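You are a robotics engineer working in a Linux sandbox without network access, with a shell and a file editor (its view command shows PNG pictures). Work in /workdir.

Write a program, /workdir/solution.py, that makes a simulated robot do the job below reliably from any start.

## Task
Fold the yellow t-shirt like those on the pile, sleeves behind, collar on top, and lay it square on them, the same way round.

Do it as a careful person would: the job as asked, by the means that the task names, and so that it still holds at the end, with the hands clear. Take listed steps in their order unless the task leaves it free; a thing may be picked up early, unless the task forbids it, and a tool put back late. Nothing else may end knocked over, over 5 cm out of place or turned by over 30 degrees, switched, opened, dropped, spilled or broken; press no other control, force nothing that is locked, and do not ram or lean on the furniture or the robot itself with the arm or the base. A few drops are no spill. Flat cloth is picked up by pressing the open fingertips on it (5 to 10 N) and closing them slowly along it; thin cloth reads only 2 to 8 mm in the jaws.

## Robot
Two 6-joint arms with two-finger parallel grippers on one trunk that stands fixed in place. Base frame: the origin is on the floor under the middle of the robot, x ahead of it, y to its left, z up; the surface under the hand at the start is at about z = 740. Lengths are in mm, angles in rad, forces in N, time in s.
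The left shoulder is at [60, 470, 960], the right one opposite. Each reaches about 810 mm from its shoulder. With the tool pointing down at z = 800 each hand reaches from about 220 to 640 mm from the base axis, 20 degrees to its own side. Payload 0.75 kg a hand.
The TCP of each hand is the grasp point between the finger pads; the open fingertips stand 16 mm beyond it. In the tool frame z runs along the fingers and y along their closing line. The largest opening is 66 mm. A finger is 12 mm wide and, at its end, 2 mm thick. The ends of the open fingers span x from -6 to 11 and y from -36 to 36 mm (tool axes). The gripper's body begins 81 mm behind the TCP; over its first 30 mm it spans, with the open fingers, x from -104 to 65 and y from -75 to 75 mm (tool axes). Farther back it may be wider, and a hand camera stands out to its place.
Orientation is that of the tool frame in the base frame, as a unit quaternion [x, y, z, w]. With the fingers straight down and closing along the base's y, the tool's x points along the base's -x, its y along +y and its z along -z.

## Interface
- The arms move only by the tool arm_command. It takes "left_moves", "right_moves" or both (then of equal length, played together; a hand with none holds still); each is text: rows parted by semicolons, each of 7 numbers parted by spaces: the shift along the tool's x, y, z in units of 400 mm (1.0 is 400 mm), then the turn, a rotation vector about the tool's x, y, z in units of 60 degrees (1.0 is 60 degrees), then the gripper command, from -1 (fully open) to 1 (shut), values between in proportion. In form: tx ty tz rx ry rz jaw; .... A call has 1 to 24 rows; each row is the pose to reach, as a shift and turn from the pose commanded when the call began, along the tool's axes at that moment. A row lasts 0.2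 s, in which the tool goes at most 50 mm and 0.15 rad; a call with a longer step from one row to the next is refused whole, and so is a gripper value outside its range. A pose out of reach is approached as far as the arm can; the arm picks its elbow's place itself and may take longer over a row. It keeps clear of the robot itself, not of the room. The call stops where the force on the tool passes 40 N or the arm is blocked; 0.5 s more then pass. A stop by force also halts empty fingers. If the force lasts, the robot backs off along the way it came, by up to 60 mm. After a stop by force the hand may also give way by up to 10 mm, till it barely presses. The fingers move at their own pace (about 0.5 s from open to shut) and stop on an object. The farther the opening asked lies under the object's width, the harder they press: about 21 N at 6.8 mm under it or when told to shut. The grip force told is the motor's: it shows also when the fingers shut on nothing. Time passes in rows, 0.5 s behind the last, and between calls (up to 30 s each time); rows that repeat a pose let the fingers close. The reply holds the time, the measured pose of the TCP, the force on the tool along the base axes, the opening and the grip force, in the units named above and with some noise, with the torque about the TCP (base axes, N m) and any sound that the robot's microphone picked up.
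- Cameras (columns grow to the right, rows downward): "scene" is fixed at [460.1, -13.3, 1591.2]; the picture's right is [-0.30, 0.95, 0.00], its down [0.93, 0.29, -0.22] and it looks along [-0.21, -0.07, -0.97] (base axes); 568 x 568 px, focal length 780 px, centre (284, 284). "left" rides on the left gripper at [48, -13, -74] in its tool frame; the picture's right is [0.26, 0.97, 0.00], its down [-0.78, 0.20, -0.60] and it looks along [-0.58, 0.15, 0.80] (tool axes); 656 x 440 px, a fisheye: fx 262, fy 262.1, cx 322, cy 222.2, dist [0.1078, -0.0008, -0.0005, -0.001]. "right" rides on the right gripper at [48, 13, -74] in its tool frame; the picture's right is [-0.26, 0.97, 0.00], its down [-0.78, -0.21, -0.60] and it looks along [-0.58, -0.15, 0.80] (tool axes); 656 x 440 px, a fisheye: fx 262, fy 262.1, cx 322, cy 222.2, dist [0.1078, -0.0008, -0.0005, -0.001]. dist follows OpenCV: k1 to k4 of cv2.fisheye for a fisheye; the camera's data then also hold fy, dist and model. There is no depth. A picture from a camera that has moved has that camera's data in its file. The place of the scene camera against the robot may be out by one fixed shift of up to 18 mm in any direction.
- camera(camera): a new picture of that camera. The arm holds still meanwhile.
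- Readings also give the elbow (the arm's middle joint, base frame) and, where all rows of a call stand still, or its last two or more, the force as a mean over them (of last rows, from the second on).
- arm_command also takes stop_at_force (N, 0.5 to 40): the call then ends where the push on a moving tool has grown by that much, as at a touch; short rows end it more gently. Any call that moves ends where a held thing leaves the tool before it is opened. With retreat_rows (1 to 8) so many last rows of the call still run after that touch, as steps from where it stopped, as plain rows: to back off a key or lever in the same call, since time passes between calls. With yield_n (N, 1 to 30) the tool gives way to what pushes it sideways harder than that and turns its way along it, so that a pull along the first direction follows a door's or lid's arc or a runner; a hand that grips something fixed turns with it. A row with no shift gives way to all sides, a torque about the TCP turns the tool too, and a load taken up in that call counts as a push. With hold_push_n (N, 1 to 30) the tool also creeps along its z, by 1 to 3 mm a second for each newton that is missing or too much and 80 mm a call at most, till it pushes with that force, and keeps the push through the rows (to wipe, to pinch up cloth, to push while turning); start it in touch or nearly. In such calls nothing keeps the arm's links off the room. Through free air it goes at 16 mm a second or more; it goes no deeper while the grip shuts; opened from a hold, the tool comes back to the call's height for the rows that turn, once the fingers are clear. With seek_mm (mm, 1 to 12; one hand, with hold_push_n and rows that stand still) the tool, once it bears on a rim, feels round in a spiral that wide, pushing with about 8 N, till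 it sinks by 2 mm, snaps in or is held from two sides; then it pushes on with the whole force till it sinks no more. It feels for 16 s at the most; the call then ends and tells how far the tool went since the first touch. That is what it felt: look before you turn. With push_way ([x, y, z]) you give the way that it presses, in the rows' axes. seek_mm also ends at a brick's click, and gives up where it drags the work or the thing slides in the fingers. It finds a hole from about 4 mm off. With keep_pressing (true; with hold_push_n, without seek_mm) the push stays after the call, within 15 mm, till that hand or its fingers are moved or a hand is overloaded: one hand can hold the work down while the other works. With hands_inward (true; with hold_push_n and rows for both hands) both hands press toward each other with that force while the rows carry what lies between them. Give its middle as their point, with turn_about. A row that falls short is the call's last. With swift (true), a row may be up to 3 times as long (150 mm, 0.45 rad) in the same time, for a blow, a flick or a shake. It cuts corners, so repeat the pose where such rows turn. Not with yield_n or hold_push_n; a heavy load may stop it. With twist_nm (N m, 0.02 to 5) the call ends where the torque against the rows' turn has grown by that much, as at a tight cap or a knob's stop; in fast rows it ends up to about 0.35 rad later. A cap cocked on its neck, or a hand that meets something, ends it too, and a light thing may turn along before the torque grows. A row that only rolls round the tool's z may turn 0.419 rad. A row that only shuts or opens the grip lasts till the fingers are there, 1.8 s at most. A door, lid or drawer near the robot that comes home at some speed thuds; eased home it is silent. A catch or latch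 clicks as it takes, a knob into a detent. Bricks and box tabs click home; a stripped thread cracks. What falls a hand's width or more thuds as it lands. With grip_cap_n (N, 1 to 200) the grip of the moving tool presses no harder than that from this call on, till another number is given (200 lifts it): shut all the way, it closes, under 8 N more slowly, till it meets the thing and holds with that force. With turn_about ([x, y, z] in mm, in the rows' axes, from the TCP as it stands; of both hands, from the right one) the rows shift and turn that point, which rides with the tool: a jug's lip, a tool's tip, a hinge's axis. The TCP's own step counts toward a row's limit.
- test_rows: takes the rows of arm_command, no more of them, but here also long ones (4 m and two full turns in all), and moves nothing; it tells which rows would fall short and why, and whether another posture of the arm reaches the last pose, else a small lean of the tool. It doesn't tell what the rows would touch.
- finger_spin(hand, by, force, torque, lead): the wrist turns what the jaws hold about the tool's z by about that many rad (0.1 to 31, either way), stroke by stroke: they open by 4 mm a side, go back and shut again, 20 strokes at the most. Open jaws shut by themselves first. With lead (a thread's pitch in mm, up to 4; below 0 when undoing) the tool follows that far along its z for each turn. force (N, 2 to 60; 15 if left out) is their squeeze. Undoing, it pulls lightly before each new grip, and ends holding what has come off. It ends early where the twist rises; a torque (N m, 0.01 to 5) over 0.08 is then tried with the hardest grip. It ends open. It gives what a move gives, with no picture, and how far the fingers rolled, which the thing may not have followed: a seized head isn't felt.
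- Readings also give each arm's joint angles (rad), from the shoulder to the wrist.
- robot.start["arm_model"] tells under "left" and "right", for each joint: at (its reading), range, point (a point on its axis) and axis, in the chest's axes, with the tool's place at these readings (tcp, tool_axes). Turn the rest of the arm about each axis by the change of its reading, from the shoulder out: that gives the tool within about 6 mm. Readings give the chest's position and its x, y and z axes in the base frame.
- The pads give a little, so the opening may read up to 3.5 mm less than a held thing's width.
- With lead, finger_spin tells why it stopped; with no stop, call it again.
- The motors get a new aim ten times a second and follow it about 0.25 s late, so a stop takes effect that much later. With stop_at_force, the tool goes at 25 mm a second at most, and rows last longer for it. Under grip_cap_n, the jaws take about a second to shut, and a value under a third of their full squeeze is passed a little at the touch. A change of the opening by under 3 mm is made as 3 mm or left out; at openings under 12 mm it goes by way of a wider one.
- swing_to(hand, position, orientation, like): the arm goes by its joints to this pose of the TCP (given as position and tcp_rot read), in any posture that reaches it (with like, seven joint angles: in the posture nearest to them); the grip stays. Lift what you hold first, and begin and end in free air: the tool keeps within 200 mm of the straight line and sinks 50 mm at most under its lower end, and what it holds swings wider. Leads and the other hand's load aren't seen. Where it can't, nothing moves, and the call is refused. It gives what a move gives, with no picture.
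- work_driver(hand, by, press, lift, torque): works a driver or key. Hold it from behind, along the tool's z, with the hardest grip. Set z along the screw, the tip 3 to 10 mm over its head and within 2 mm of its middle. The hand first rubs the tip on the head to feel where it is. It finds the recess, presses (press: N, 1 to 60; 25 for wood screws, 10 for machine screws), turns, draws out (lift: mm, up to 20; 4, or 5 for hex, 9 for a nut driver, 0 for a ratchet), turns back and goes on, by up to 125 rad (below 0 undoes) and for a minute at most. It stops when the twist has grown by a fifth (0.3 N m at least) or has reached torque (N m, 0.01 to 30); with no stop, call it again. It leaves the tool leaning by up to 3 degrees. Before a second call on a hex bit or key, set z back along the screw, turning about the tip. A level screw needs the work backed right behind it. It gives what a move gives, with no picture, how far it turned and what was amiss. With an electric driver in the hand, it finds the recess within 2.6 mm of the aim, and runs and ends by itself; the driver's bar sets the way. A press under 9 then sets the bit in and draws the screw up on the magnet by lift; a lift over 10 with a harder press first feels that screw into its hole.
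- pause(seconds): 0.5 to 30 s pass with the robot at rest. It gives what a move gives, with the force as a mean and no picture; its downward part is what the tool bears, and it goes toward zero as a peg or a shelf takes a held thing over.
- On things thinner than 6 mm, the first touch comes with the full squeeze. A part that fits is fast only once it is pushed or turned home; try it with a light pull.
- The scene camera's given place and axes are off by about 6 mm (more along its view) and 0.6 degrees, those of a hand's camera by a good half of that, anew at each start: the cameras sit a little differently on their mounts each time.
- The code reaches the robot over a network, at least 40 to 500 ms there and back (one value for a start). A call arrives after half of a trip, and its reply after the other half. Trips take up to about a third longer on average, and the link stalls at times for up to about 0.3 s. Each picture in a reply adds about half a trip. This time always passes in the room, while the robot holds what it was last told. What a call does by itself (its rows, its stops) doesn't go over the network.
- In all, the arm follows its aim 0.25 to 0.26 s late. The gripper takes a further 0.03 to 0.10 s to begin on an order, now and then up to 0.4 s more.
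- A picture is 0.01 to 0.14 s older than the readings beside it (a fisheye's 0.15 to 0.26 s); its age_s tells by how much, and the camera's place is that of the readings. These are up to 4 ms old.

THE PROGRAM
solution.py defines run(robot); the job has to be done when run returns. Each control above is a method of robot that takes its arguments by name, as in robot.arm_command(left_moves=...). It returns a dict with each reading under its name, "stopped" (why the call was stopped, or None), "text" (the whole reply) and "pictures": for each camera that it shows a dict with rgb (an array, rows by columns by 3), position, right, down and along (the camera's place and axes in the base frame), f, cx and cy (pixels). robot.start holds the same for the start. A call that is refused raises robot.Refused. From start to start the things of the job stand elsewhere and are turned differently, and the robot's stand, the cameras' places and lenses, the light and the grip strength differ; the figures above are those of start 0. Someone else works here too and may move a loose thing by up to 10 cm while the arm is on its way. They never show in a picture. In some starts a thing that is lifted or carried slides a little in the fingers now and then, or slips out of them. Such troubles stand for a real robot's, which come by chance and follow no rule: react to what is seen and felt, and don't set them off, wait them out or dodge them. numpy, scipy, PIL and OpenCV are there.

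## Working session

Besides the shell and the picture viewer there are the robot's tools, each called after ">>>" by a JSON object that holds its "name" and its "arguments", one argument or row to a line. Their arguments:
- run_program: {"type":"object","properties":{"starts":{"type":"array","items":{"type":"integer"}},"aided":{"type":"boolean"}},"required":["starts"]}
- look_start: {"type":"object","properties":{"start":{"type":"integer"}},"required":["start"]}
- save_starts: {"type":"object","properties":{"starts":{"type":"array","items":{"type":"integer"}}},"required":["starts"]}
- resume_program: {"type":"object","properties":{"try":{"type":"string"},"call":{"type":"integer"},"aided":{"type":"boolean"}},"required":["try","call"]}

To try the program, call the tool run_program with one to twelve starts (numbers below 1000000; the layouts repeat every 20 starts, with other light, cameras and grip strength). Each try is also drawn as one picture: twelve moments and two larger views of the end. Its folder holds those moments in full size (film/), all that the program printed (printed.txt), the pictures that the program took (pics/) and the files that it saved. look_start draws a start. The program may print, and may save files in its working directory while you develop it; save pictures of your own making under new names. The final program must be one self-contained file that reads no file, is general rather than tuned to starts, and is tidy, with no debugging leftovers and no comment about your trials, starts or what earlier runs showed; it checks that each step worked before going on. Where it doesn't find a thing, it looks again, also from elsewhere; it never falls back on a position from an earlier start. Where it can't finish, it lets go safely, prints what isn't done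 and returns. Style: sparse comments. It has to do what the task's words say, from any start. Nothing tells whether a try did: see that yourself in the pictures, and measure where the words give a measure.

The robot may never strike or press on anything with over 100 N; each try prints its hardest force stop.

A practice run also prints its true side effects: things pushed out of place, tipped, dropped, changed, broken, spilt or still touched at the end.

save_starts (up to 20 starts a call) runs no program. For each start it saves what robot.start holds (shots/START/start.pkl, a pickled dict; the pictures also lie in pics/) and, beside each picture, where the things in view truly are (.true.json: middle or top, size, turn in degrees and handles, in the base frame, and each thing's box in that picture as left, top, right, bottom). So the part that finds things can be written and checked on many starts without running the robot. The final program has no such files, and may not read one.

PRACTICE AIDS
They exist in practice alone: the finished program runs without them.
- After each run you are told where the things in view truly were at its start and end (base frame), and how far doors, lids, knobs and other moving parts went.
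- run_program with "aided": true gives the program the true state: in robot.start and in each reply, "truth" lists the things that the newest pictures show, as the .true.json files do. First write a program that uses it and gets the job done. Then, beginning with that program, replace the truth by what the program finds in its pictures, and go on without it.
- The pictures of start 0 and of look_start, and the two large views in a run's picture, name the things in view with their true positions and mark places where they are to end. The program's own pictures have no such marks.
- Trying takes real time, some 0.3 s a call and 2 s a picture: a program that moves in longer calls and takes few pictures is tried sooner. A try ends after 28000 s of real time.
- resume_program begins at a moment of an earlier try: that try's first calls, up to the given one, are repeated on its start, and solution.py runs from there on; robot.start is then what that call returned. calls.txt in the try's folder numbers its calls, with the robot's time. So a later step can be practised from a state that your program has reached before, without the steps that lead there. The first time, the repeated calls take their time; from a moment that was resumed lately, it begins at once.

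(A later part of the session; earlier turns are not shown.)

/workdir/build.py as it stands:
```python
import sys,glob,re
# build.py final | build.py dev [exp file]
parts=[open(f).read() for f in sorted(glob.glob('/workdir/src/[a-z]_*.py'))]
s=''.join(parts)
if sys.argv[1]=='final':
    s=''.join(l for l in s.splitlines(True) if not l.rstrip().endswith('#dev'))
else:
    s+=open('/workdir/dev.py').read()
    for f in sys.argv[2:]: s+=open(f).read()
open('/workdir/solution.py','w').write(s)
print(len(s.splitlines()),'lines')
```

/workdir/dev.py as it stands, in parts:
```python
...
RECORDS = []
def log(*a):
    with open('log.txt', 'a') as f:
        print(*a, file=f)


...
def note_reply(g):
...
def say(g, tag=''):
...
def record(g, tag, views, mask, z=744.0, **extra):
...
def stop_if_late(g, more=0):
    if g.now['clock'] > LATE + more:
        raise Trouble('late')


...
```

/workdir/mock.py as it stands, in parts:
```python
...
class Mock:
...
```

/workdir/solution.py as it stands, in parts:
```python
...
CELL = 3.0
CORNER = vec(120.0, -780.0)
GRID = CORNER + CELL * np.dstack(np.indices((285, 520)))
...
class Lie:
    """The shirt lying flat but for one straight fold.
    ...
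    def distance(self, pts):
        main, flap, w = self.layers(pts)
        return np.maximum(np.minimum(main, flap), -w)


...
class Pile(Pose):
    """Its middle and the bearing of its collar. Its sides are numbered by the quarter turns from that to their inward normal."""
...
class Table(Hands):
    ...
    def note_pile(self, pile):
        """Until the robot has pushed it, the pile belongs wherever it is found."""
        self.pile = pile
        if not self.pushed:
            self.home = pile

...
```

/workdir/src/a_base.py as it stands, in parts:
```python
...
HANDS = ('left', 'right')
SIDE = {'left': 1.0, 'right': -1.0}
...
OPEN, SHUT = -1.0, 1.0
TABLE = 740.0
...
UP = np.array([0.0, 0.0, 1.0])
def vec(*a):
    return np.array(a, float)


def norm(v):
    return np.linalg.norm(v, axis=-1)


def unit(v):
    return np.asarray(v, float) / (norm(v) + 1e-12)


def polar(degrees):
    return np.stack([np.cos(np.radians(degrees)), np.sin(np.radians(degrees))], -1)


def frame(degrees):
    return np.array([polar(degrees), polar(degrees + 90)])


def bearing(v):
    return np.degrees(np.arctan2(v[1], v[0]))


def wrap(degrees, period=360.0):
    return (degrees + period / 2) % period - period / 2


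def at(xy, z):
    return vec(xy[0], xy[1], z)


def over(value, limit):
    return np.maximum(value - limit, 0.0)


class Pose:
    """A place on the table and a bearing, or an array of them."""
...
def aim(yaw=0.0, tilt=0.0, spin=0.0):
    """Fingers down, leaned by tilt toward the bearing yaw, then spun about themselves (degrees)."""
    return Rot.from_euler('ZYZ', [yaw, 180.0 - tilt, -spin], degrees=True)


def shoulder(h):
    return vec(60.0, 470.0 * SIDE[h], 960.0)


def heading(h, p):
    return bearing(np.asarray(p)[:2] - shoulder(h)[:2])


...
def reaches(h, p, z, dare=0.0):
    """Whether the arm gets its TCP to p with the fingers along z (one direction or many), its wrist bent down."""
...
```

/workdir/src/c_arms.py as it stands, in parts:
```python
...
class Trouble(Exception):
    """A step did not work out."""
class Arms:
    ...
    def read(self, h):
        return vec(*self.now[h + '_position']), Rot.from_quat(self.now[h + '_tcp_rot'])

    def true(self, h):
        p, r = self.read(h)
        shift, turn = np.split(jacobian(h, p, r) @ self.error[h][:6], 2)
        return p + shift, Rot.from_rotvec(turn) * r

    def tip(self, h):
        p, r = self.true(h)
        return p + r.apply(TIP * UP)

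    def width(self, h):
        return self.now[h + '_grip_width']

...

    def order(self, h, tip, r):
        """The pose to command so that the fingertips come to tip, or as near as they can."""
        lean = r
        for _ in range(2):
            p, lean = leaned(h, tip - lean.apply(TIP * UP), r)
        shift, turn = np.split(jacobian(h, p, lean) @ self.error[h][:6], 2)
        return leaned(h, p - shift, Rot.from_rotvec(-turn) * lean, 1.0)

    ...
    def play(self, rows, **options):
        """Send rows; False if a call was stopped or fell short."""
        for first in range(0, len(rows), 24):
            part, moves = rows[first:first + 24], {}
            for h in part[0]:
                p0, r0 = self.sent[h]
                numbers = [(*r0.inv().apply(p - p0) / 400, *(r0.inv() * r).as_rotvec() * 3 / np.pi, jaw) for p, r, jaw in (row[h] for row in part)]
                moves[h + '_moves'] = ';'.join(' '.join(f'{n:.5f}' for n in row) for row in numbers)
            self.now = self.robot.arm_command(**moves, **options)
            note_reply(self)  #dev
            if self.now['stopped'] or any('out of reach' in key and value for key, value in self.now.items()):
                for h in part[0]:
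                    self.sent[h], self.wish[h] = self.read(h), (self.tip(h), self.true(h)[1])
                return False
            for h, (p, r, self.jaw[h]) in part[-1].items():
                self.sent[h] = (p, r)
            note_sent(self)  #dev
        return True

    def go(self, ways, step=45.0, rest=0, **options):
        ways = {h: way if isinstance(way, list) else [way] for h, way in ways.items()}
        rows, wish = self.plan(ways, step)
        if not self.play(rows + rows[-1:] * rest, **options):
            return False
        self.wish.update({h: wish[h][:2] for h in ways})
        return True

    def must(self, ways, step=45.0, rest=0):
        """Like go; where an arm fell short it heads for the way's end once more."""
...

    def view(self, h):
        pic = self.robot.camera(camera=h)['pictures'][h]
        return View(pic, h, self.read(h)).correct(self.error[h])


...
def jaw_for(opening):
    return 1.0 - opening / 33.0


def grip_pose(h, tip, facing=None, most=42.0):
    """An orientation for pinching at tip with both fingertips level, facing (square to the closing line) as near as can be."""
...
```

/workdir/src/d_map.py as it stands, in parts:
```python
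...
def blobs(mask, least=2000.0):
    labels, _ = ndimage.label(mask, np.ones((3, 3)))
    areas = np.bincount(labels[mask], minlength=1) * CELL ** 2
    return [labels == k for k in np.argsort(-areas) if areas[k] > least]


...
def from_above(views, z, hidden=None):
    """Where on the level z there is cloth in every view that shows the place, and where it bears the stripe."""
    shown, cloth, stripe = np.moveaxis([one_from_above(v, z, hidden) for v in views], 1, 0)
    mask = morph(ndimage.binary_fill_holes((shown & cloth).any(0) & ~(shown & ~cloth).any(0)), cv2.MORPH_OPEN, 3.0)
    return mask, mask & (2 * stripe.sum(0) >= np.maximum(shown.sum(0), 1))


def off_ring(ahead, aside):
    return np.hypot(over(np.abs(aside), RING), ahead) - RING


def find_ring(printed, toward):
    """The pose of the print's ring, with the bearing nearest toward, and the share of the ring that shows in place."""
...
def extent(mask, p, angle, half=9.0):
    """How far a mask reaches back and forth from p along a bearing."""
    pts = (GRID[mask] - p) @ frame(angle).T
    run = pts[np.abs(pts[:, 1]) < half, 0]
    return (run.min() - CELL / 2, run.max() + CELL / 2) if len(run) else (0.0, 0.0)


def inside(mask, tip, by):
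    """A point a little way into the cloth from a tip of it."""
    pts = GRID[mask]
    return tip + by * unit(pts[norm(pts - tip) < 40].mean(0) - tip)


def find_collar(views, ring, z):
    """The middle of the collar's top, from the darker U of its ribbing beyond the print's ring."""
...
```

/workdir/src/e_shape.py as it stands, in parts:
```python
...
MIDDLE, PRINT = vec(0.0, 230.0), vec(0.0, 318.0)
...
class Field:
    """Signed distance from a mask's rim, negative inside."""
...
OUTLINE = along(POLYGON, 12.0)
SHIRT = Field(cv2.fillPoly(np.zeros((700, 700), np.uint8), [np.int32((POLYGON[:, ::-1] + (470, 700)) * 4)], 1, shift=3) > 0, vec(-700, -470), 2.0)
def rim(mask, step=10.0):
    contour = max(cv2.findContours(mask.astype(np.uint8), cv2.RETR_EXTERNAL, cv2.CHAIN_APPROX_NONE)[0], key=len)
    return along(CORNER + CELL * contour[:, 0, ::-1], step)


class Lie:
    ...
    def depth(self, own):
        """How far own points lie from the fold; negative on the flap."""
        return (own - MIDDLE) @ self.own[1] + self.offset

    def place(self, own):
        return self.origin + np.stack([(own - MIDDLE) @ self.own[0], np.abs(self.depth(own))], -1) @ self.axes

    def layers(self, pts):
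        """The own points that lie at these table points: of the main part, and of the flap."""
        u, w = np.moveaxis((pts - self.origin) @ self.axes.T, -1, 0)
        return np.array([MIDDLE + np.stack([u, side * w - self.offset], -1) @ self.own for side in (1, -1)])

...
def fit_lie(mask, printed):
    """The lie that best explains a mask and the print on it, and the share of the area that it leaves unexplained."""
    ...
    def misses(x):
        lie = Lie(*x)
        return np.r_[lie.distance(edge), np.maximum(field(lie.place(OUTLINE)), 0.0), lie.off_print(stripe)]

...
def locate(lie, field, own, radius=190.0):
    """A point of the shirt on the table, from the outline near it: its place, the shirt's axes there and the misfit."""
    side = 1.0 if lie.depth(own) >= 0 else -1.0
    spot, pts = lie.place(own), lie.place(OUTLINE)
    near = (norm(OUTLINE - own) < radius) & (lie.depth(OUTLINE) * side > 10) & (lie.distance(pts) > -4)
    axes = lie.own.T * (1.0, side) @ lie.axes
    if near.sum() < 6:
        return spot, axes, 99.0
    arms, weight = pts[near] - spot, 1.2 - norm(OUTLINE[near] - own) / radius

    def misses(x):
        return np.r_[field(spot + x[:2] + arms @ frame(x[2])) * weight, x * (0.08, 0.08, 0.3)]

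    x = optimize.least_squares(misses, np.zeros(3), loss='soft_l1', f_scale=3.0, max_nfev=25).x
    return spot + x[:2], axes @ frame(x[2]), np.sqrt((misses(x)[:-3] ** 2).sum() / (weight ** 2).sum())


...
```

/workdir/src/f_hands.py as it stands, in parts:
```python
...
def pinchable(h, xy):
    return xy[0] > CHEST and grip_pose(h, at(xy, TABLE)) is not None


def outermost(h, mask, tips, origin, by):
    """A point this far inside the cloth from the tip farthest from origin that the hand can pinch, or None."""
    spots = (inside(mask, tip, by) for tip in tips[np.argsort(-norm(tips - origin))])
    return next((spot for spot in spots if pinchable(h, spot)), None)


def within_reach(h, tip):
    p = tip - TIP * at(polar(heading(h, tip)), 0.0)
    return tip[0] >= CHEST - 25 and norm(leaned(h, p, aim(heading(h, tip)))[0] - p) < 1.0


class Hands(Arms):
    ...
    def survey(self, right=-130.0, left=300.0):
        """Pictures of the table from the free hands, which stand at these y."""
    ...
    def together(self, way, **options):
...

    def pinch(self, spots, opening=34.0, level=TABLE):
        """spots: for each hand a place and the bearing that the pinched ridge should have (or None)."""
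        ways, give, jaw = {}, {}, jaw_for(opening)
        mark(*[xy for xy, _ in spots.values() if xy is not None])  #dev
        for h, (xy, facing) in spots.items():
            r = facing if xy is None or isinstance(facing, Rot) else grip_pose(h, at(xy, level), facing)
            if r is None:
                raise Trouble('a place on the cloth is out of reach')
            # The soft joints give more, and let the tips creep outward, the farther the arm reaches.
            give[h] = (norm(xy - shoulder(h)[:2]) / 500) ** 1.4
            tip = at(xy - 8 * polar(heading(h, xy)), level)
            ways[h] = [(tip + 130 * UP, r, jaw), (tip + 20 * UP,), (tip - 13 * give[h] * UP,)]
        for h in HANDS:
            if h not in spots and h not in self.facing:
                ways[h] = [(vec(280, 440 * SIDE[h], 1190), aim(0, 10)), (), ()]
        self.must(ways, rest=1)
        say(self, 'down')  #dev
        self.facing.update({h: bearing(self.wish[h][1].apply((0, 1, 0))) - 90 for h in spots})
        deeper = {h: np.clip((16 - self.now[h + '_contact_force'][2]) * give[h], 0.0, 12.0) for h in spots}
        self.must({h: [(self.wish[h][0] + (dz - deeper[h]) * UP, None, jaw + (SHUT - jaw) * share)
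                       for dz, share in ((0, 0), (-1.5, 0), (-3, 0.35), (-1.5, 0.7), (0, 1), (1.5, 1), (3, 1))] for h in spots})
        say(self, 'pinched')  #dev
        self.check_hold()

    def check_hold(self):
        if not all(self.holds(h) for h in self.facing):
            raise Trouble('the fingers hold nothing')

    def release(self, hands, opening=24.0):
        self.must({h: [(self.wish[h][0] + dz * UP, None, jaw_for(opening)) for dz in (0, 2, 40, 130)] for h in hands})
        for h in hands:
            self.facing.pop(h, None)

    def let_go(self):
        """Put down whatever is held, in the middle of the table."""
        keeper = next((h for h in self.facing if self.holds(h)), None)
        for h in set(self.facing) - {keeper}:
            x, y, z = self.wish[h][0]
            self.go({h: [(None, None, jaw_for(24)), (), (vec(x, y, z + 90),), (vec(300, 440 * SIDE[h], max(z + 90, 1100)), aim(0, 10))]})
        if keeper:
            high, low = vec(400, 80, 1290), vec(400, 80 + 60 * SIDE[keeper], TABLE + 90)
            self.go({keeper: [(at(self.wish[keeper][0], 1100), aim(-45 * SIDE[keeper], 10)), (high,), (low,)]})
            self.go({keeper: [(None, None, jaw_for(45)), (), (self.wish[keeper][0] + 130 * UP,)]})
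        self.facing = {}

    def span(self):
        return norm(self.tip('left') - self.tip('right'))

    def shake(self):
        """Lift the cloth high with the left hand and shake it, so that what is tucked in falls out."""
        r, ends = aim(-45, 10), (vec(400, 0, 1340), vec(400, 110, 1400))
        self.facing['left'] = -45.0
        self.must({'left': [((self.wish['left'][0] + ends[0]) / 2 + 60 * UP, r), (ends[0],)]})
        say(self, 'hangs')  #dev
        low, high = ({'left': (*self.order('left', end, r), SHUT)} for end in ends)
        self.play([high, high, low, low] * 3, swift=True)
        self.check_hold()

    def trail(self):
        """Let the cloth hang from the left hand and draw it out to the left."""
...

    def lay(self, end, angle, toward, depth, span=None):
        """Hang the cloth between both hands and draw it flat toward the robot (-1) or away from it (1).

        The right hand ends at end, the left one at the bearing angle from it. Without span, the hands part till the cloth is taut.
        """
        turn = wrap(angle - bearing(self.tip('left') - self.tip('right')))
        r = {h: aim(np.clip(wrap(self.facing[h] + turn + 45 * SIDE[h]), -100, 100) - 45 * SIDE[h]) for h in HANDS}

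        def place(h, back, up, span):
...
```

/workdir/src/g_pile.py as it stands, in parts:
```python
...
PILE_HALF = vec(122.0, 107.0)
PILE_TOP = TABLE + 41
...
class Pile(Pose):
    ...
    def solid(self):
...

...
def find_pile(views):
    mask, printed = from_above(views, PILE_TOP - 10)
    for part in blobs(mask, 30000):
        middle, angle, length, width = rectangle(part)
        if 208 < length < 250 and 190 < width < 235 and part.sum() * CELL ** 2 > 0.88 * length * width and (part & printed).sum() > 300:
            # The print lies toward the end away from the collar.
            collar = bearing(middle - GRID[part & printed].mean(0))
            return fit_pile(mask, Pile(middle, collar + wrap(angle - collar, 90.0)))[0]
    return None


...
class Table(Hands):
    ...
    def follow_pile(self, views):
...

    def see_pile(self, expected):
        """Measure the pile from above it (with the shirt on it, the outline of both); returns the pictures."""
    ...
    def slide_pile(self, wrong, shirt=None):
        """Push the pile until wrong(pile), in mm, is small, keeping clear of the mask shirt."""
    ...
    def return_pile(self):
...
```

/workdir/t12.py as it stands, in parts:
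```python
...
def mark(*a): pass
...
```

View /workdir/v/m.png

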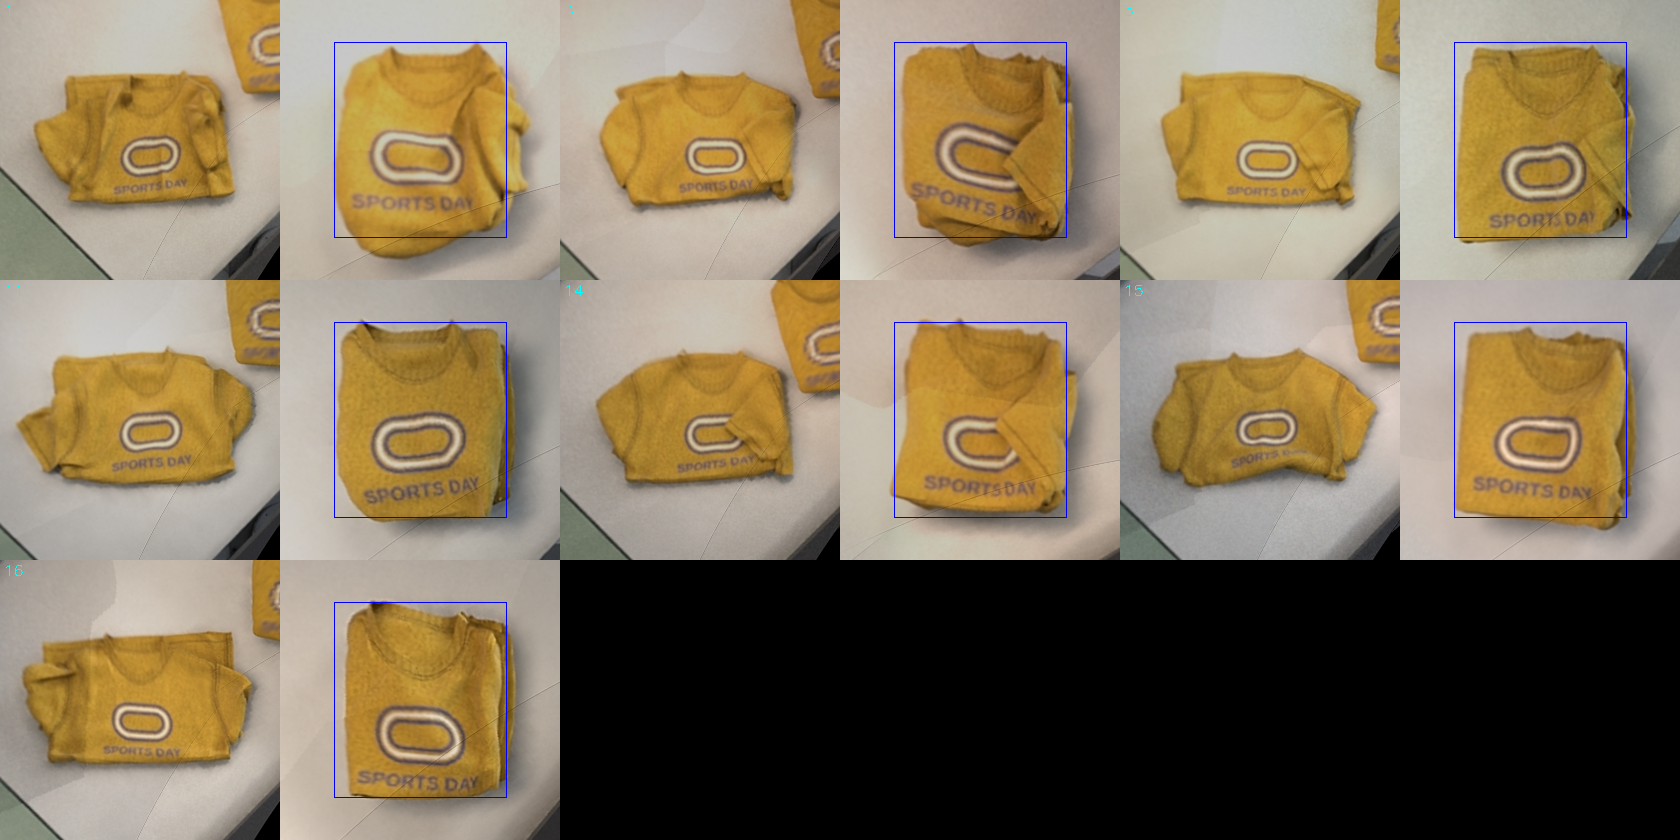

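```bash
cd /workdir && cp -r src old/src046 && python - <<'E'
import re
p='src/f_hands.py'; s=open(p).read()
a=s.index('    def pinch('); b=s.index('    def check_hold')
s=s[:a]+'''    def pinch(self, spots, opening=34.0, level=TABLE):
        """spots: for each hand a place and the bearing that the pinched ridge should have (or None, or an orientation)."""
        ways, tips, give, jaw = {}, {}, {}, jaw_for(opening)
        mark(*[xy for xy, _ in spots.values() if xy is not None])  #dev
        for h, (xy, facing) in spots.items():
            r = facing if xy is None or isinstance(facing, Rot) else grip_pose(h, at(xy, level), facing)
            if r is None:
                raise Trouble('a place on the cloth is out of reach')
            # The soft joints give more, and let the tips creep outward, the farther the arm reaches.
            give[h] = (norm(xy - shoulder(h)[:2]) / 500) ** 1.4
            tips[h] = at(xy - 8 * polar(heading(h, xy)), level)
            ways[h] = [(tips[h] + 130 * UP, r, jaw), (tips[h] + 30 * UP,)]
        for h in HANDS:
            if h not in spots and h not in self.facing:
                ways[h] = [(vec(280, 440 * SIDE[h], 1190), aim(0, 10)), ()]
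        self.must(ways)
        self.facing.update({h: bearing(self.wish[h][1].apply((0, 1, 0))) - 90 for h in spots})
        hands = list(spots)
        for more in (0.0, 4.0):
            self.must({h: [(tips[h] + up * UP, None, jaw) for up in (14, 1, -13 * give[h])] for h in hands}, rest=1)
            say(self, 'down')  #dev
            deeper = {h: np.clip((16 - self.now[h + '_contact_force'][2]) * give[h], 0.0, 12.0) + more for h in hands}
            self.must({h: [(self.wish[h][0] + (dz - deeper[h]) * UP, None, jaw + (SHUT - jaw) * share)
                           for dz, share in ((0, 0), (-1.5, 0), (-3, 0.35), (-1.5, 0.7), (0, 1), (1.5, 1), (3, 1))] for h in hands})
            say(self, 'pinched')  #dev
            hands = [h for h in hands if self.width(h) < 1.7]
            if more or not hands:
                break
            self.must({h: [(tips[h] + up * UP, None, jaw_for(14)) for up in (0, 0, 30)] + [(None, None, jaw)] for h in hands})
        self.check_hold()

'''+s[b:]
a=s.index('    def let_go('); b=s.index('    def lay(')
s=s[:a]+'''    def let_go(self):
        """Put down whatever is held, in the middle of the table, and bring both hands to rest."""
        keeper = next((h for h in self.facing if self.holds(h)), None)
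        for h in sorted(HANDS, key=lambda h: h == keeper):
            if h == keeper:
                high, low = vec(420, 80, 1290), vec(420, 80 + 60 * SIDE[h], TABLE + 90)
                self.go({h: [(at(self.wish[h][0], 1100), aim(-45 * SIDE[h], 10)), (high,), (low,)]})
            x, y, z = self.wish[h][0]
            self.go({h: [(None, None, jaw_for(45 if h == keeper else 24)), (), (vec(x, y, max(z + 40, TABLE + 220)),)]})
            self.rest(h, vec(300, 400 * SIDE[h], 1150), aim(0, 10))
        self.facing = {}

    def span(self):
        return norm(self.tip('left') - self.tip('right'))

    def trail(self):
        """Let the cloth hang free from the left hand, then draw it out over the table to the left."""
        top = vec(335, -100, 1325)
        self.facing['left'] = -45.0
        self.must({'left': [((self.wish['left'][0] + top) / 2 + 80 * UP, aim(-45, 10)), (top,)]}, rest=2)
        say(self, 'hangs')  #dev
        self.check_hold()
        self.must({'left': [(vec(405, 185, 1195),), (vec(445, 355, 1030),), (vec(470, 495, 930),)]})
        self.check_hold()

'''+s[b:]
s=s.replace('''def within_reach(h, tip):''','''def drawn_in(h, spot, most):
    """The spot, or the nearest one toward the hand's shoulder that it can pinch, or None."""
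    spots = (spot - back * polar(heading(h, spot)) for back in np.arange(0.0, most + 1, 6.0))
    return next((spot for spot in spots if pinchable(h, spot)), None)


def within_reach(h, tip):''')
open(p,'w').write(s)

p='src/c_arms.py'; s=open(p).read()
s=s.replace('''    def view(self, h):''','''    def rest(self, h, tip, r):
        """Swing a hand to a place in a posture like the first one, which also unwinds its wrist."""
        p, q = self.order(h, tip, r)
        try:
            self.now = self.robot.swing_to(hand=h, position=p.tolist(), orientation=q.as_quat().tolist(), like=list(self.robot.start[h + '_joint angles']))
        except self.robot.Refused as why:
            log('   SWING REFUSED', why)  #dev
            self.go({h: (tip, r)})
            return
        self.sent[h], self.wish[h] = (p, q), (tip, r)
        note_reply(self)  #dev
        if self.now['stopped']:
            self.stay(h)

    def view(self, h):''')
s=s.replace('''                    self.sent[h], self.wish[h] = self.read(h), (self.tip(h), self.true(h)[1])
                return False''','''                    self.stay(h)
                return False''')
s=s.replace('''    def order(self, h, tip, r):''','''    def stay(self, h):
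        """After a stop, the hand is where it was read."""
        self.sent[h], self.wish[h] = self.read(h), (self.tip(h), self.true(h)[1])

    def order(self, h, tip, r):''')
open(p,'w').write(s)

p='src/g_pile.py'; s=open(p).read()
s=s.replace("(part & printed).sum() > 300","(part & printed).sum() > 80")
open(p,'w').write(s)
E
cat > src/h_job.py <<'E'


# ---------------------------------------------------------------- the job

HEM_CORNER, SEAM, SLEEVE = vec(171.0, 0.0), vec(150.0, 398.0), vec(192.0, 368.0)
RING_TO_FOLD = 82.0
PATIENCE = 2400.0


class Sight:
    """The cloth on a level, as a survey shows it."""

    def __init__(self, views, z, mask, printed):
        self.views, self.z, self.mask, self.printed = views, z, mask, printed & mask

    def neck(self, toward):
        """The ring's pose and the collar's middle, if both show whole; else None."""
        ring, share = find_ring(self.printed, toward)
        if share < 0.88:
            log(f'   ring share {share:.2f}')  #dev
            return None
        collar, contrast = find_collar(self.views, ring, self.z)
        log(f'   ring {ring.middle.round()} {ring.angle:.0f} share {share:.2f} collar {ring.own(collar).round()} {contrast:.3f}')  #dev
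        return (ring, collar) if contrast > 0.02 else None

    def along(self, pose, asides):
        return np.array([extent(self.mask, pose.place(0, aside), pose.angle) for aside in asides]).T

    def across(self, pose, aheads):
        return np.array([extent(self.mask, pose.place(ahead, 0), pose.angle + 90) for ahead in aheads]).T


class Shirt:
    """The shirt, taken as lying flat but for one fold."""

    def __init__(self, sight):
        self.mask, self.field, self.area = sight.mask, Field(sight.mask, CORNER, CELL), sight.mask.sum() * CELL ** 2
        self.lie, self.misfit = fit_lie(sight.mask, sight.printed)
        self.face_up = (sight.printed & (norm(GRID - self.lie.place(PRINT)) < 80)).sum() > 50
        self.far = 1.0 if self.lie.place(vec(100, 230))[0] > self.lie.place(vec(-100, 230))[0] else -1.0
        self.collar = bearing(self.lie.place(vec(0, 330)) - self.lie.place(vec(0, 130)))
        mark(self.lie.place(OUTLINE))  #dev
        log('   lie', self.lie.numbers.round(), f'misfit {self.misfit:.3f} up {self.face_up} collar {self.collar:.0f}')  #dev

    def bare(self, own):
        """Whether no other part of the shirt lies on or under this point of it."""
        main, flap = SHIRT(self.lie.layers(self.lie.place(own)))
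        return (flap if self.lie.depth(own) > 0 else main) > 12

    def graspable(self, own):
        return self.bare(own) or abs(self.lie.depth(own)) < 50

    def for_hand(self, h, spot, most):
        spot = drawn_in(h, spot, most)
        return spot if spot is not None and self.field(spot) < -4 else None

    def hem_corner(self, side):
        """Where the left hand can take a corner of the hem, or None."""
        spot = self.lie.place(HEM_CORNER * (side, 1))
        pts = GRID[self.mask & (norm(GRID - spot) < 55)]
        if len(pts) == 0 or not self.graspable(HEM_CORNER * (side, 1)):
            return None
        return self.for_hand('left', inside(self.mask, pts[np.argmax(pts @ unit(spot - self.lie.place(vec(110 * side, 70))))], 17.0), 18)

    def top_edge(self, own, most):
        """Where the right hand can take a point of the shoulder or the sleeve, or None."""
        spot, pts = locate(self.lie, self.field, own), GRID[self.field.d < -12]
        return self.for_hand('right', pts[np.argmin(norm(pts - spot))], most) if self.graspable(own) else None

    def side_to_hold(self):
        """Spots on one side of the shirt, at the hem for the left hand and at the top for the right, and whether that is on the sleeve.

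        Turned face up by its shoulder seam, the shirt would get the sleeve on its front; so then it is held by the sleeve.
        """
        holds = [(self.far, SEAM, 42), (-self.far, SEAM, 42)]
        if self.area > 120e3 and not self.face_up and self.bare(SLEEVE * (self.far, 1)):
            holds.insert(0, (self.far, SLEEVE, 24))
        for side, own, most in holds if self.misfit < 0.35 else []:
            left, right = self.hem_corner(side), self.top_edge(own * (side, 1), most)
            if left is not None and right is not None and norm(left - right) > 170 and 15 < bearing(left - right) < 165:
                return {'left': (left, bearing(left - right)), 'right': (right, bearing(left - right))}, own is SLEEVE
        return None, False

    def free_corner(self):
        """A corner for the left hand: of the hem, or else the one that stands out most from the cloth's length. None in a heap."""
        corners = [self.hem_corner(side) for side in (1, -1) if self.misfit < 0.15]
        if self.area > 60e3:
            tips = rim(self.mask, 6.0)
            a, b = tips[list(np.unravel_index(np.argmax(norm(tips - tips[:, None])), (len(tips),) * 2))]
            apex = tips[np.argmax(np.abs((tips - a) @ polar(bearing(b - a) + 90)))]
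            corners.append(self.for_hand('left', inside(self.mask, apex, 15.0), 18))
        return next((corner for corner in corners if corner is not None), None)


def within(values, low, high):
    return np.all((values > np.asarray(low)) & (values < np.asarray(high)))


def middle_line(sight):
    """Where to pinch the line that halves the shirt, if it lies open, face up and with its collar to the right."""
    neck = sight.neck(-90.0)
    if neck is None:
        return None
    ring, collar = neck
    line = Pose(ring.place(-RING_TO_FOLD, 0), ring.angle + wrap(bearing(collar - ring.middle) - ring.angle) / 2)
    (near, near_sleeve), (far, far_sleeve) = sight.across(line, (0, 105))
    hem, top = sight.along(line, (-110, 0, 110))
    log(f'   flat? {line.angle:.0f} across {near:.0f} {far:.0f} sleeves {near_sleeve:.0f} {far_sleeve:.0f} hem {hem.round()} top {top.round()}')  #dev
    if not (abs(line.angle + 90) < 25 and within(vec(-near, far), 125, 200) and min(-near_sleeve, far_sleeve) > 174
            and within(-hem, 205, 265) and within(top, 185, 245)):
        return None
    left, right = drawn_in('left', line.place(0, min(far, 175) - 24), 12), line.place(0, max(near, -175) + 24)
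    if left is None or not pinchable('right', right):
        return None
    return {'left': (left, line.angle + 90), 'right': (right, aim(line.angle + 90, -10))}


def packet_fault(views, pile):
    """By how many mm the shirt on the pile misses what is asked of it; 0 if it is neat."""
    z = PILE_TOP + 32
    neck = Sight(views, z, *from_above(views, z)).neck(pile.angle)
    outline = [pile.own(GRID[part]) for part in blobs(from_above(views, PILE_TOP + 14)[0]) if norm(GRID[part] - pile.middle).min() < 50]
    if neck is None or not outline:
        return 99.0
    ring, collar = pile.own(neck[0].middle), pile.own(neck[1])
    log(f'   packet: ring {ring.round()} {wrap(neck[0].angle - pile.angle):.0f} collar {collar.round()} box {outline[0].min(0).round()} {outline[0].max(0).round()}')  #dev
    return max(*over(np.abs(ring - (-34, -3)), (20, 15)), *over(np.abs(collar - (98, -3)), (20, 18)),
               over(abs(wrap(neck[0].angle - pile.angle)), 14), *over(np.abs(outline[0]).max(0), PILE_HALF + 11))


def in_the_way(pile):
    return over(pile.corners()[..., 1].max(0), -215) + 0.1 * np.abs(pile.angle + 30)


def out_of_reach(pile):
    """How far the pile lies from where both hands get to its right side."""
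    corner = pile.place(-98, -80)
    return over(norm(corner - shoulder('left')[:2]), 670) + over(270, corner[..., 0]) + 0.5 * over(pile.middle[..., 0], 420) + over(np.abs(pile.angle + 45), 12)


class Job(Table):
    def __init__(self, robot):
        super().__init__(robot)
        self.layings = 0

    def look(self, z=TABLE + 4):
        """The shirt on the table."""
        for right, left in ((-130, 300), (-350, 450), (-30, 200)):
            views = self.survey(right, left)
            self.follow_pile(views)
            mask, printed = from_above(views, z, self.pile.solid())
            parts = blobs(mask, 5000)
            if parts:
                tag = 'trail' if self.facing else 'half' if z > TABLE + 5 else 'open'  #dev
                record(self, tag, views, parts[0], z)  #dev
                say(self, f'look {len(RECORDS) - 1} {tag} area {parts[0].sum() * 9e-3:.0f}')  #dev
                return Sight(views, z, parts[0], printed)
        raise Trouble('the shirt is not to be seen')

    def out_of_time(self):
        return self.now['clock'] > PATIENCE

    # ------------------------------------------------------------ opening the shirt out

    def take_anywhere(self, mask):
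        """Pinch the rim of a heap with the left hand, or else with the right one; returns the hand."""
        for h in HANDS:
            spot = outermost(h, mask, rim(mask), GRID[mask].mean(0), 24.0)
            if spot is not None:
                self.pinch({h: (spot, None)}, 50.0)
                return h
        raise Trouble('the shirt is out of reach')

    def stretch(self, shirt):
        """Hang the shirt from a corner, take its lowest point too and lay it down stretched between them."""
        corner = shirt.free_corner()
        if corner is not None:
            self.pinch({'left': (corner, None)})
        elif self.take_anywhere(shirt.mask) == 'right':
            return self.let_go()
        for attempt in range(3):
            self.trail()
            mask = self.look().mask
            tips = rim(mask, 4.0)
            end = tips[np.argmin(tips[:, 1])]
            spots = {h: outermost(h, mask, tips[norm(tips - end) < 150], self.tip('left')[:2], 13.0) for h in HANDS}
            one_layer = corner is not None and self.width('left') < 3.6
            if spots['right'] is not None and (attempt == 2 or one_layer and norm(spots['right'] - end) < 45):
                self.pinch({'right': (spots['right'], None)})
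                return self.lay(vec(650, -140), 98, 1, 330)
            self.must({'left': (vec(470, 505, TABLE + 70),)})
            self.release(['left'], 45.0)
            if attempt < 2:
                corner = spots['left']
                self.pinch({'left': (corner, None)})

    def open_out(self):
        """Work on the shirt until it lies ready for folding; returns where to pinch it."""
        sides = 0
        while not self.out_of_time():
            self.slide_pile(in_the_way)
            sight = self.look()
            line = middle_line(sight)
            if line:
                return line
            stop_if_late(self)  #dev
            shirt = Shirt(sight)
            spots, by_sleeve = shirt.side_to_hold()
            if spots is None or sides == 5:
                sides = 0
                self.stretch(shirt)
                continue
            sides += 1
            self.pinch(spots)
            if by_sleeve:
                self.lay(vec(275, -95), 92, -1, 450, 374)
            else:
                self.lay(vec(272, -105), 87, -1, 415, 402)
        raise Trouble('the shirt does not open out')

    # ------------------------------------------------------------ folding

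    def halve(self, line):
        """Lift the shirt by its middle line and drape it on the table, the hem's half under the collar's."""
        self.pinch(line)
        span, turn = self.span() + 14, 45 - bearing(self.tip('left') - self.tip('right'))
        fold = Pose(vec(288, 160), -45.0)

        def pose(ahead, up, less=0):
            return {h: (at(fold.place(ahead, (h == 'left') * (span - less)), TABLE + up), Rot.from_euler('z', turn, degrees=True) * self.wish[h][1]) for h in HANDS}

        self.together([{h: (self.wish[h][0] + 70 * UP,) for h in HANDS}, pose(150, 275), pose(302, 290), pose(302, 250),
                       pose(52, 30), pose(12, 14), pose(0, 10, 14)], step=40, rest=1)
        say(self, 'halved')  #dev
        self.check_hold()
        self.release(HANDS)

    def measure_half(self):
        """The halved shirt's outline, its middle with the bearing of its collar, and its length."""
        sight = self.look(TABLE + 8)
        neck = sight.neck(-45.0)
        if neck is None:
            raise Trouble('the halved shirt does not show its collar and print')
        axis = Pose(neck[0].middle, bearing(neck[1] - neck[0].middle))
        (back, front), (near, far) = sight.along(axis, (-95, 0, 95)), sight.across(axis, (-50, 20, 95))
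        log(f'   half? {axis.angle:.0f} back {back.round()} front {front.round()} near {near.round()} far {far.round()}')  #dev
        if not (within(-back, 62, 102) and within(front, 120, 178) and within(-near, 122, 290) and within(far, 130, 290) and abs(axis.angle + 45) < 25):
            raise Trouble('the shirt is not halved evenly')
        back, front = back.mean(), front[1]
        return sight.mask, Pose(axis.place((back + front) / 2, 0), axis.angle), front - back

    def fold_sides(self, half, length):
        """Hang the halved shirt from its right side's fold line and lay it on the pile so that both sides come under it."""
        line = {'left': (22 - length / 2, -97.0), 'right': (182 - length / 2, -106.0)}
        r = {'left': aim(0, 25), 'right': aim(180, 22)}
        self.pinch({h: (half.place(*line[h]), Rot.from_euler('z', half.angle, degrees=True) * r[h]) for h in HANDS}, 50.0)
        ahead = {h: half.own(self.tip(h)[:2])[0] - 5 * SIDE[h] for h in HANDS}

        def over_pile(aside, up):
            return {h: (at(self.pile.place(ahead[h], aside), PILE_TOP + up), Rot.from_euler('z', self.pile.angle, degrees=True) * r[h]) for h in HANDS}

        self.together([{h: (at(self.wish[h][0][:2] + aside * polar(half.angle + 90), z),) for h in HANDS} for aside, z in ((20, TABLE + 80), (120, PILE_TOP + 330))]
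                      + [over_pile(-69, 365)], rest=3)
        say(self, f'hang {np.round([over_pile(-69, 365)[h][0] for h in HANDS]).tolist()}')  #dev
        self.check_hold()
        self.loaded = True
        self.together([over_pile(141, 155)], step=35, rest=1)
        say(self, f'turn {np.round([over_pile(141, 155)[h][0] for h in HANDS]).tolist()}')  #dev
        self.together([over_pile(*p) for p in ((92, 163), (28, 125), (-50, 48), (-86, 24))], step=30, rest=1)
        say(self, f'laid {np.round([over_pile(-86, 24)[h][0] for h in HANDS]).tolist()}')  #dev
        self.release(HANDS)
        self.layings += 1

    def is_neat(self):
        """Look at the shirt on the pile; each further laying is judged a little more mildly."""
        pile = self.pile
        fault = packet_fault(self.see_pile(pile), pile)
        log(f'   FAULT {fault:.0f}')  #dev
        return fault < 2 * self.layings

    def take_off(self):
        """Lift a badly laid shirt off the pile and put it down beside it."""
        beside = blobs(from_above(self.survey(), TABLE + 4, self.pile.solid())[0], 9000)
        if beside:
            self.take_anywhere(beside[0])
        else:
            spot = self.pile.place(-40, 20)
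            self.pinch({'left' if pinchable('left', spot) else 'right': (spot, None)}, 50.0, PILE_TOP + 14)
        self.let_go()
        self.loaded = False
        self.see_pile(self.pile)

    def fold_onto_pile(self):
        if self.loaded and not self.is_neat():
            stop_if_late(self, -100)  #dev
            self.take_off()
        if not self.loaded:
            self.halve(self.open_out())
            mask = self.measure_half()[0]
            self.see_pile(self.pile)
            self.slide_pile(out_of_reach, mask)
            self.fold_sides(*self.measure_half()[1:])
            if not self.is_neat():
                raise Trouble('the shirt does not lie neatly on the pile')
        self.return_pile()
        if not self.is_neat():
            raise Trouble('the shirt has shifted on the pile')

    def manage(self, step, tries):
        """Run a step; after trouble, let go and begin it again. Returns whether it worked."""
        for _ in range(tries):
            try:
                step()
                return True
            except (Trouble, self.robot.Refused) as trouble:
                print('Trouble:', trouble)
                log('TROUBLE', trouble)  #dev
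                self.let_go()
                if str(trouble) == 'late':  #dev
                    break  #dev
            if self.out_of_time():
                break
        return False


def run(robot):
    job = Job(robot)
    if not (job.manage(job.calibrate, 2) and job.manage(job.find_pile, 2)):
        print('Not done: the pile was not found, so the shirt is not folded.')
    elif job.manage(job.fold_onto_pile, 20):
        print('Done: the shirt lies folded on the pile.')
    else:
        print('Not done: the shirt does not lie neatly folded on the pile.')
        if not job.manage(job.return_pile, 3):
            print('Not done: the pile is not back in its place.')
E
python - <<'E'
p='/workdir/src/e_shape.py'; s=open(p).read()
s=s.replace('''    """A point of the shirt on the table, from the outline near it: its place, the shirt's axes there and the misfit."""''','''    """Where a point of the shirt lies, by the outline near it."""''')
s=s.replace('''    axes = lie.own.T * (1.0, side) @ lie.axes
    if near.sum() < 6:
        return spot, axes, 99.0''','''    if near.sum() < 6:
        return spot''')
s=s.replace('''    x = optimize.least_squares(misses, np.zeros(3), loss='soft_l1', f_scale=3.0, max_nfev=25).x
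    return spot + x[:2], axes @ frame(x[2]), np.sqrt((misses(x)[:-3] ** 2).sum() / (weight ** 2).sum())''','''    return spot + optimize.least_squares(misses, np.zeros(3), loss='soft_l1', f_scale=3.0, max_nfev=25).x[:2]''')
open(p,'w').write(s)
E
cat mock.py | head -80
```

```text
import pickle,sys,numpy as np,runpy,os,copy,json
from scipy.spatial.transform import Rotation as Rot
class Refused(Exception): pass
class Mock:
    Refused=Refused
    def __init__(s,n=12):
        s.start=pickle.load(open(f'/workdir/shots/{n}/start.pkl','rb'))
        s.start['truth']=json.load(open(f'/workdir/shots/{n}/pics/000_scene.true.json'))['things']
        s.st=dict(s.start); s.t=0; s.n=0
    def arm_command(s,**k):
        s.st=dict(s.st); s.n+=1
        for h in ('left','right'):
            if h+'_moves' not in k: continue
            rows=np.array([[float(x) for x in r.split()] for r in k[h+'_moves'].split(';')])
            assert len(rows)<=24 and rows.shape[1]==7 and abs(rows[:,6]).max()<=1
            P=np.vstack([np.zeros(3),rows[:,:3]*400]); R=Rot.from_rotvec(np.vstack([np.zeros(3),rows[:,3:6]*np.pi/3]))
            m=3 if k.get('swift') else 1
            assert np.linalg.norm(np.diff(P,axis=0),axis=1).max()<=50*m and (R[:-1].inv()*R[1:]).magnitude().max()<=0.15*m,'step'
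            r0=Rot.from_quat(s.st[h+'_tcp_rot'])
            s.st[h+'_position']=list(np.array(s.st[h+'_position'])+r0.apply(P[-1])); s.st[h+'_tcp_rot']=list((r0*R[-1]).as_quat())
            s.st[h+'_grip_width']=max(4.0,33*(1-rows[-1,6]))
        s.t+=len(rows)*0.2+0.6; s.st['clock']=s.t; s.st['stopped']='x' if k.get('stop_at_force') else None
        return s.st
    def camera(s,camera): return {"pictures":s.start["pictures"],"truth":s.start["truth"]}
    def pause(s,seconds): s.t+=seconds; return s.st
if __name__=='__main__':
    os.makedirs('/tmp/mock',exist_ok=True); os.chdir('/tmp/mock')
    if os.path.exists('log.txt'): os.remove('log.txt')
    m=Mock(int(sys.argv[1]) if len(sys.argv)>1 else 12); runpy.run_path('/workdir/solution.py')['run'](m); print('ok',m.t,m.n)
```

```bash
cd /workdir && python - <<'E'
p='src/h_job.py'; s=open(p).read()
a=s.index('    def is_neat('); b=s.index('    def take_off')
s=s[:a]+'''    def check_packet(self, slack):
        """Look at the shirt on the pile; each further laying is judged a little more mildly."""
        pile = self.pile
        fault = packet_fault(self.see_pile(pile), pile)
        log(f'   FAULT {fault:.0f}')  #dev
        self.neat = fault < slack + 2 * self.layings
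        if not self.neat:
            raise Trouble('the shirt does not lie neatly on the pile')

'''+s[b:]
a=s.index('    def fold_onto_pile('); b=s.index('    def manage')
s=s[:a]+'''    def fold_onto_pile(self):
        if not self.neat:
            if self.loaded:
                stop_if_late(self, -100)  #dev
                self.take_off()
            self.halve(self.open_out())
            mask = self.measure_half()[0]
            self.see_pile(self.pile)
            self.slide_pile(out_of_reach, mask)
            self.fold_sides(*self.measure_half()[1:])
            self.check_packet(0)
        self.return_pile()
        self.check_packet(8)

'''+s[b:]
s=s.replace("        self.layings = 0\n","        self.layings, self.neat = 0, False\n")
open(p,'w').write(s)
p='mock.py'; s=open(p).read()
s=s.replace("    def pause(","""    def swing_to(s,hand,position,orientation,like):
        s.st=dict(s.st); s.st[hand+'_position']=position; s.st[hand+'_tcp_rot']=orientation; return s.st
    def pause(""")
s=s.replace("max(4.0,33*","max(3.0,33*")
open(p,'w').write(s)
E
cat > dry4.py <<'E'
import mock,os,sys,numpy as np
os.makedirs('/tmp/mock',exist_ok=True); os.chdir('/tmp/mock'); os.system('rm -f log.txt rec*')
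ns={}; exec(compile(open('/workdir/solution.py').read(),'solution.py','exec'),ns); globals().update({k:v for k,v in ns.items() if k[0]!='_'})
ns['record']=lambda *a,**k:None; ns['truth_of']=lambda *a:[]; ns['LATE']=9999
ns['Arms'].view=lambda s,h:None
ns['find_collar']=lambda v,ring,z:(ring.place(135,0),0.05)
def rect(c,a,l,w): return (np.abs((GRID-c)@frame(a).T)<(l/2,w/2)).all(-1)
def ring(P): return np.abs(off_ring(*np.moveaxis(P.own(GRID),-1,0)))<4
F=Pose(vec(288,160)+130*polar(45),-45)
half=rect(F.place(118,0),-45,236,340)|rect(F.place(110,0),-45,130,500)
def lay(own,end,angle,up):
    # flat shirt, near hold point own at end, hold line at bearing angle
    a=angle-bearing(vec(own[0]-159,own[1]-12))-90; P=Pose(vec(0,0),a); P=Pose(end-P.place(own[1],-own[0]),a)
    o=P.own(GRID); m=(SHIRT(o[...,::-1])<0)&(-o[...,1]<own[0]+12)
    return m,(ring(Pose(P.place(318,0),a)) if up else no)
no=np.zeros(GRID.shape[:2],bool); tr=rect(vec(425,290),77,450,110)
diag=(Lie(321,59,98,607,130).distance(GRID)<0,no)
good=[lay(SEAM,vec(272,-105),87,0),lay(SLEEVE,vec(275,-95),92,1),(half,ring(Pose(F.place(82,0),-45))),(half,ring(Pose(F.place(82,0),-45)))]
seq=[(norm(GRID-(500,-260))<70,no),(norm(GRID-(450,50))<90,no),(tr,no),(tr,no),diag,lay(SEAM,vec(272,-105),87,1)]+good+[diag]+good
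def look(s,z=0):
    s.survey(); log('look',len(seq)); return Sight(None,z,*seq.pop(0))
J=ns['Job']; J.look=look
def see(s,e):
    s.survey(); s.note_pile(e); log('  pile',e.middle.round(),round(e.angle))
J.see_pile=see
def cal(s): s.edges=vec(200,850,450,-700)
J.calibrate=cal
J.find_pile=lambda s:s.note_pile(Pile(vec(420,-480),10))
faults=[20,0,0]; ns['packet_fault']=lambda *a:faults.pop(0)
ns['from_above']=lambda *a:(no,no)
od=ns['Arms'].order
def order(s,h,tip,r):
    p,q=od(s,h,tip,r); d=norm(p+q.apply(16*UP)-tip)
    if d>18: log('   SHORT',h,tip.round(),round(d))
    return p,q
ns['Arms'].order=order
if __name__=='__main__':
    m=mock.Mock(13); ns['run'](m); print(m.t,m.n)
E
python build.py dev && time python dry4.py && grep -v "down\|span" /tmp/mock/log.txt | sed -E 's/ d\[[^]]*\] F\[[^]]*\] w[0-9.]*//g' | cut -c1-170 | head -90
```

```text
1407 lines
Trouble: the shirt does not lie neatly on the pile
Done: the shirt lies folded on the pile.
429.80000000000024 165
look 15
   ring share 0.00
   lie [ 270.   -1.   38.  599. -396.] misfit 5.208 up False collar -142
[10.2 7s] pinched | l [ 280  440 1190] | r [ 448 -274  720]
look 14
   ring share 0.00
   lie [ 90.   1. -98. 326.  58.] misfit 2.594 up False collar -98
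[32.0 8s] pinched | l [382  39 716] | r [ 280 -440 1190]
[36.6 8s] hangs | l [ 335 -100 1323] | r [ 280 -440 1190]
look 13
[54.4 8s] pinched | l [412  78 717] | r [ 280 -440 1190]
[59.2 8s] hangs | l [ 335 -100 1323] | r [ 280 -440 1190]
look 12
[74.2 8s] pinched | l [470 495 930] | r [413  65 712]
[84.0 8s] laid 575 room [345.0, 380.0] | l [572 412 748] | r [ 649 -140  748]
look 11
   ring share 0.00
   lie [321.  57.  98. 606. 130.] misfit 0.009 up False collar -124
[97.6 9s] pinched | l [548 386 718] | r [321  95 713]
[108.8 9s] laid 402 room [465.0, 460.0] | l [292 278 748] | r [ 272 -105  748]
look 10
   ring [428. -37.] -94 share 1.00 collar [135.   0.] 0.050
   flat? -94 across -164 174 sleeves -164 266 hem [-237. -238. -239.] top [199. 219. 198.]
   lie [ 90. 161. -94. 274.  63.] misfit 0.009 up True collar -94
[122.6 10s] pinched | l [601 259 715] | r [ 566 -133  714]
[133.2 10s] laid 402 room [465.0, 460.0] | l [292 278 748] | r [ 272 -105  748]
look 9
   ring share 0.00
   lie [ 90. 161. -94. 274.  63.] misfit 0.010 up False collar -94
[147.0 11s] pinched | l [601 259 715] | r [ 608 -106  712]
[158.0 11s] laid 374 room [500.0, 415.0] | l [263 261 748] | r [275 -95 748]
look 8
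   ring [459. -21.] -83 share 1.00 collar [135.  -0.] 0.050
   flat? -83 across -172 174 sleeves -205 266 hem [-238. -238. -239.] top [200. 220. 199.]
[171.4 11s] pinched | l [591  84 712] | r [298  34 716]
[180.0 11s] halved | l [498 370 750] | r [288 159 750]
look 7
   ring [438. 194.] -45 share 1.00 collar [135.  -0.] 0.050
   half? -45 back [-82. -82. -83.] front [154. 154. 154.] near [-171. -251. -251.] far [170. 251. 251.]
  pile [ 420. -480.] 10
   plan [[1.0, -0.82, 0.34, 297.85]] 33
  pile [ 435. -181.] -53
look 6
   ring [438. 194.] -45 share 1.00 collar [135.  -0.] 0.050
   half? -45 back [-82. -82. -83.] front [154. 154. 154.] near [-171. -251. -251.] far [170. 251. 251.]
[215.0 14s] pinched | l [321 175 722] | r [427  42 713]
[222.0 14s] hang [[315.0, -135.0, 1146.0], [421.0, -279.0, 1146.0]] | l [ 315 -135 1145] | r [ 421 -279 1146]
[224.6 14s] turn [[483.0, -10.0, 936.0], [590.0, -154.0, 936.0]] | l [483 -10 936] | r [ 590 -154  936]
[227.6 14s] laid [[301.0, -145.0, 805.0], [408.0, -289.0, 805.0]] | l [ 301 -145  805] | r [ 408 -289  805]
  pile [ 435. -181.] -53
   FAULT 20
TROUBLE the shirt does not lie neatly on the pile
[248.6 14s] pinched | l [ 423 -131  765] | r [ 280 -440 1190]
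  pile [ 435. -181.] -53
   plan [[0.0, 36.46, -0.28, 198.79]] 24
  pile [ 504. -376.] -56
look 5
   ring share 0.00
   lie [321.  57.  98. 606. 130.] misfit 0.009 up False collar -124
[287.4 16s] pinched | l [548 386 718] | r [321  95 713]
[298.6 16s] laid 402 room [465.0, 460.0] | l [292 278 748] | r [ 272 -105  748]
look 4
   ring share 0.00
   lie [ 90. 161. -94. 274.  63.] misfit 0.010 up False collar -94
[312.2 17s] pinched | l [601 258 715] | r [ 608 -106  712]
[323.2 17s] laid 374 room [500.0, 415.0] | l [263 261 748] | r [275 -95 748]
look 3
   ring [459. -21.] -83 share 1.00 collar [135.  -0.] 0.050
   flat? -83 across -172 174 sleeves -205 266 hem [-238. -238. -239.] top [200. 220. 199.]
[336.6 18s] pinched | l [591  84 712] | r [298  34 716]
[345.2 18s] halved | l [498 370 750] | r [288 159 750]
look 2
   ring [438. 194.] -45 share 1.00 collar [135.  -0.] 0.050
   half? -45 back [-82. -82. -83.] front [154. 154. 154.] near [-171. -251. -251.] far [170. 251. 251.]
  pile [ 504. -376.] -56
   plan [[2.0, 4.0, -0.02, 205.23]] 20
  pile [ 394. -203.] -57
look 1
   ring [438. 194.] -45 share 1.00 collar [135.  -0.] 0.050
   half? -45 back [-82. -82. -83.] front [154. 154. 154.] near [-171. -251. -251.] far [170. 251. 251.]
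[378.6 20s] pinched | l [321 175 722] | r [427  42 713]
[386.4 20s] hang [[277.0, -150.0, 1146.0], [375.0, -299.0, 1146.0]] | l [ 277 -149 1145] | r [ 375 -299 1146]
[389.0 20s] turn [[452.0, -34.0, 936.0], [551.0, -184.0, 936.0]] | l [452 -34 936] | r [ 551 -184  936]
[392.0 20s] laid [[263.0, -159.0, 805.0], [361.0, -309.0, 805.0]] | l [ 263 -159  805] | r [ 361 -309  805]
  pile [ 394. -203.] -57
   FAULT 0
   plan [[0.0, -15.35, -0.15, 105.81], [3.0, -41.82, 0.03, 199.42]] 39
  pile [ 456. -290.] -35
   plan [[3.0, -42.27, 0.04, 198.45]] 20
  pile [ 420. -480.] 10
real	0m23.451s
user	0m22.902s
sys	0m0.440s
```

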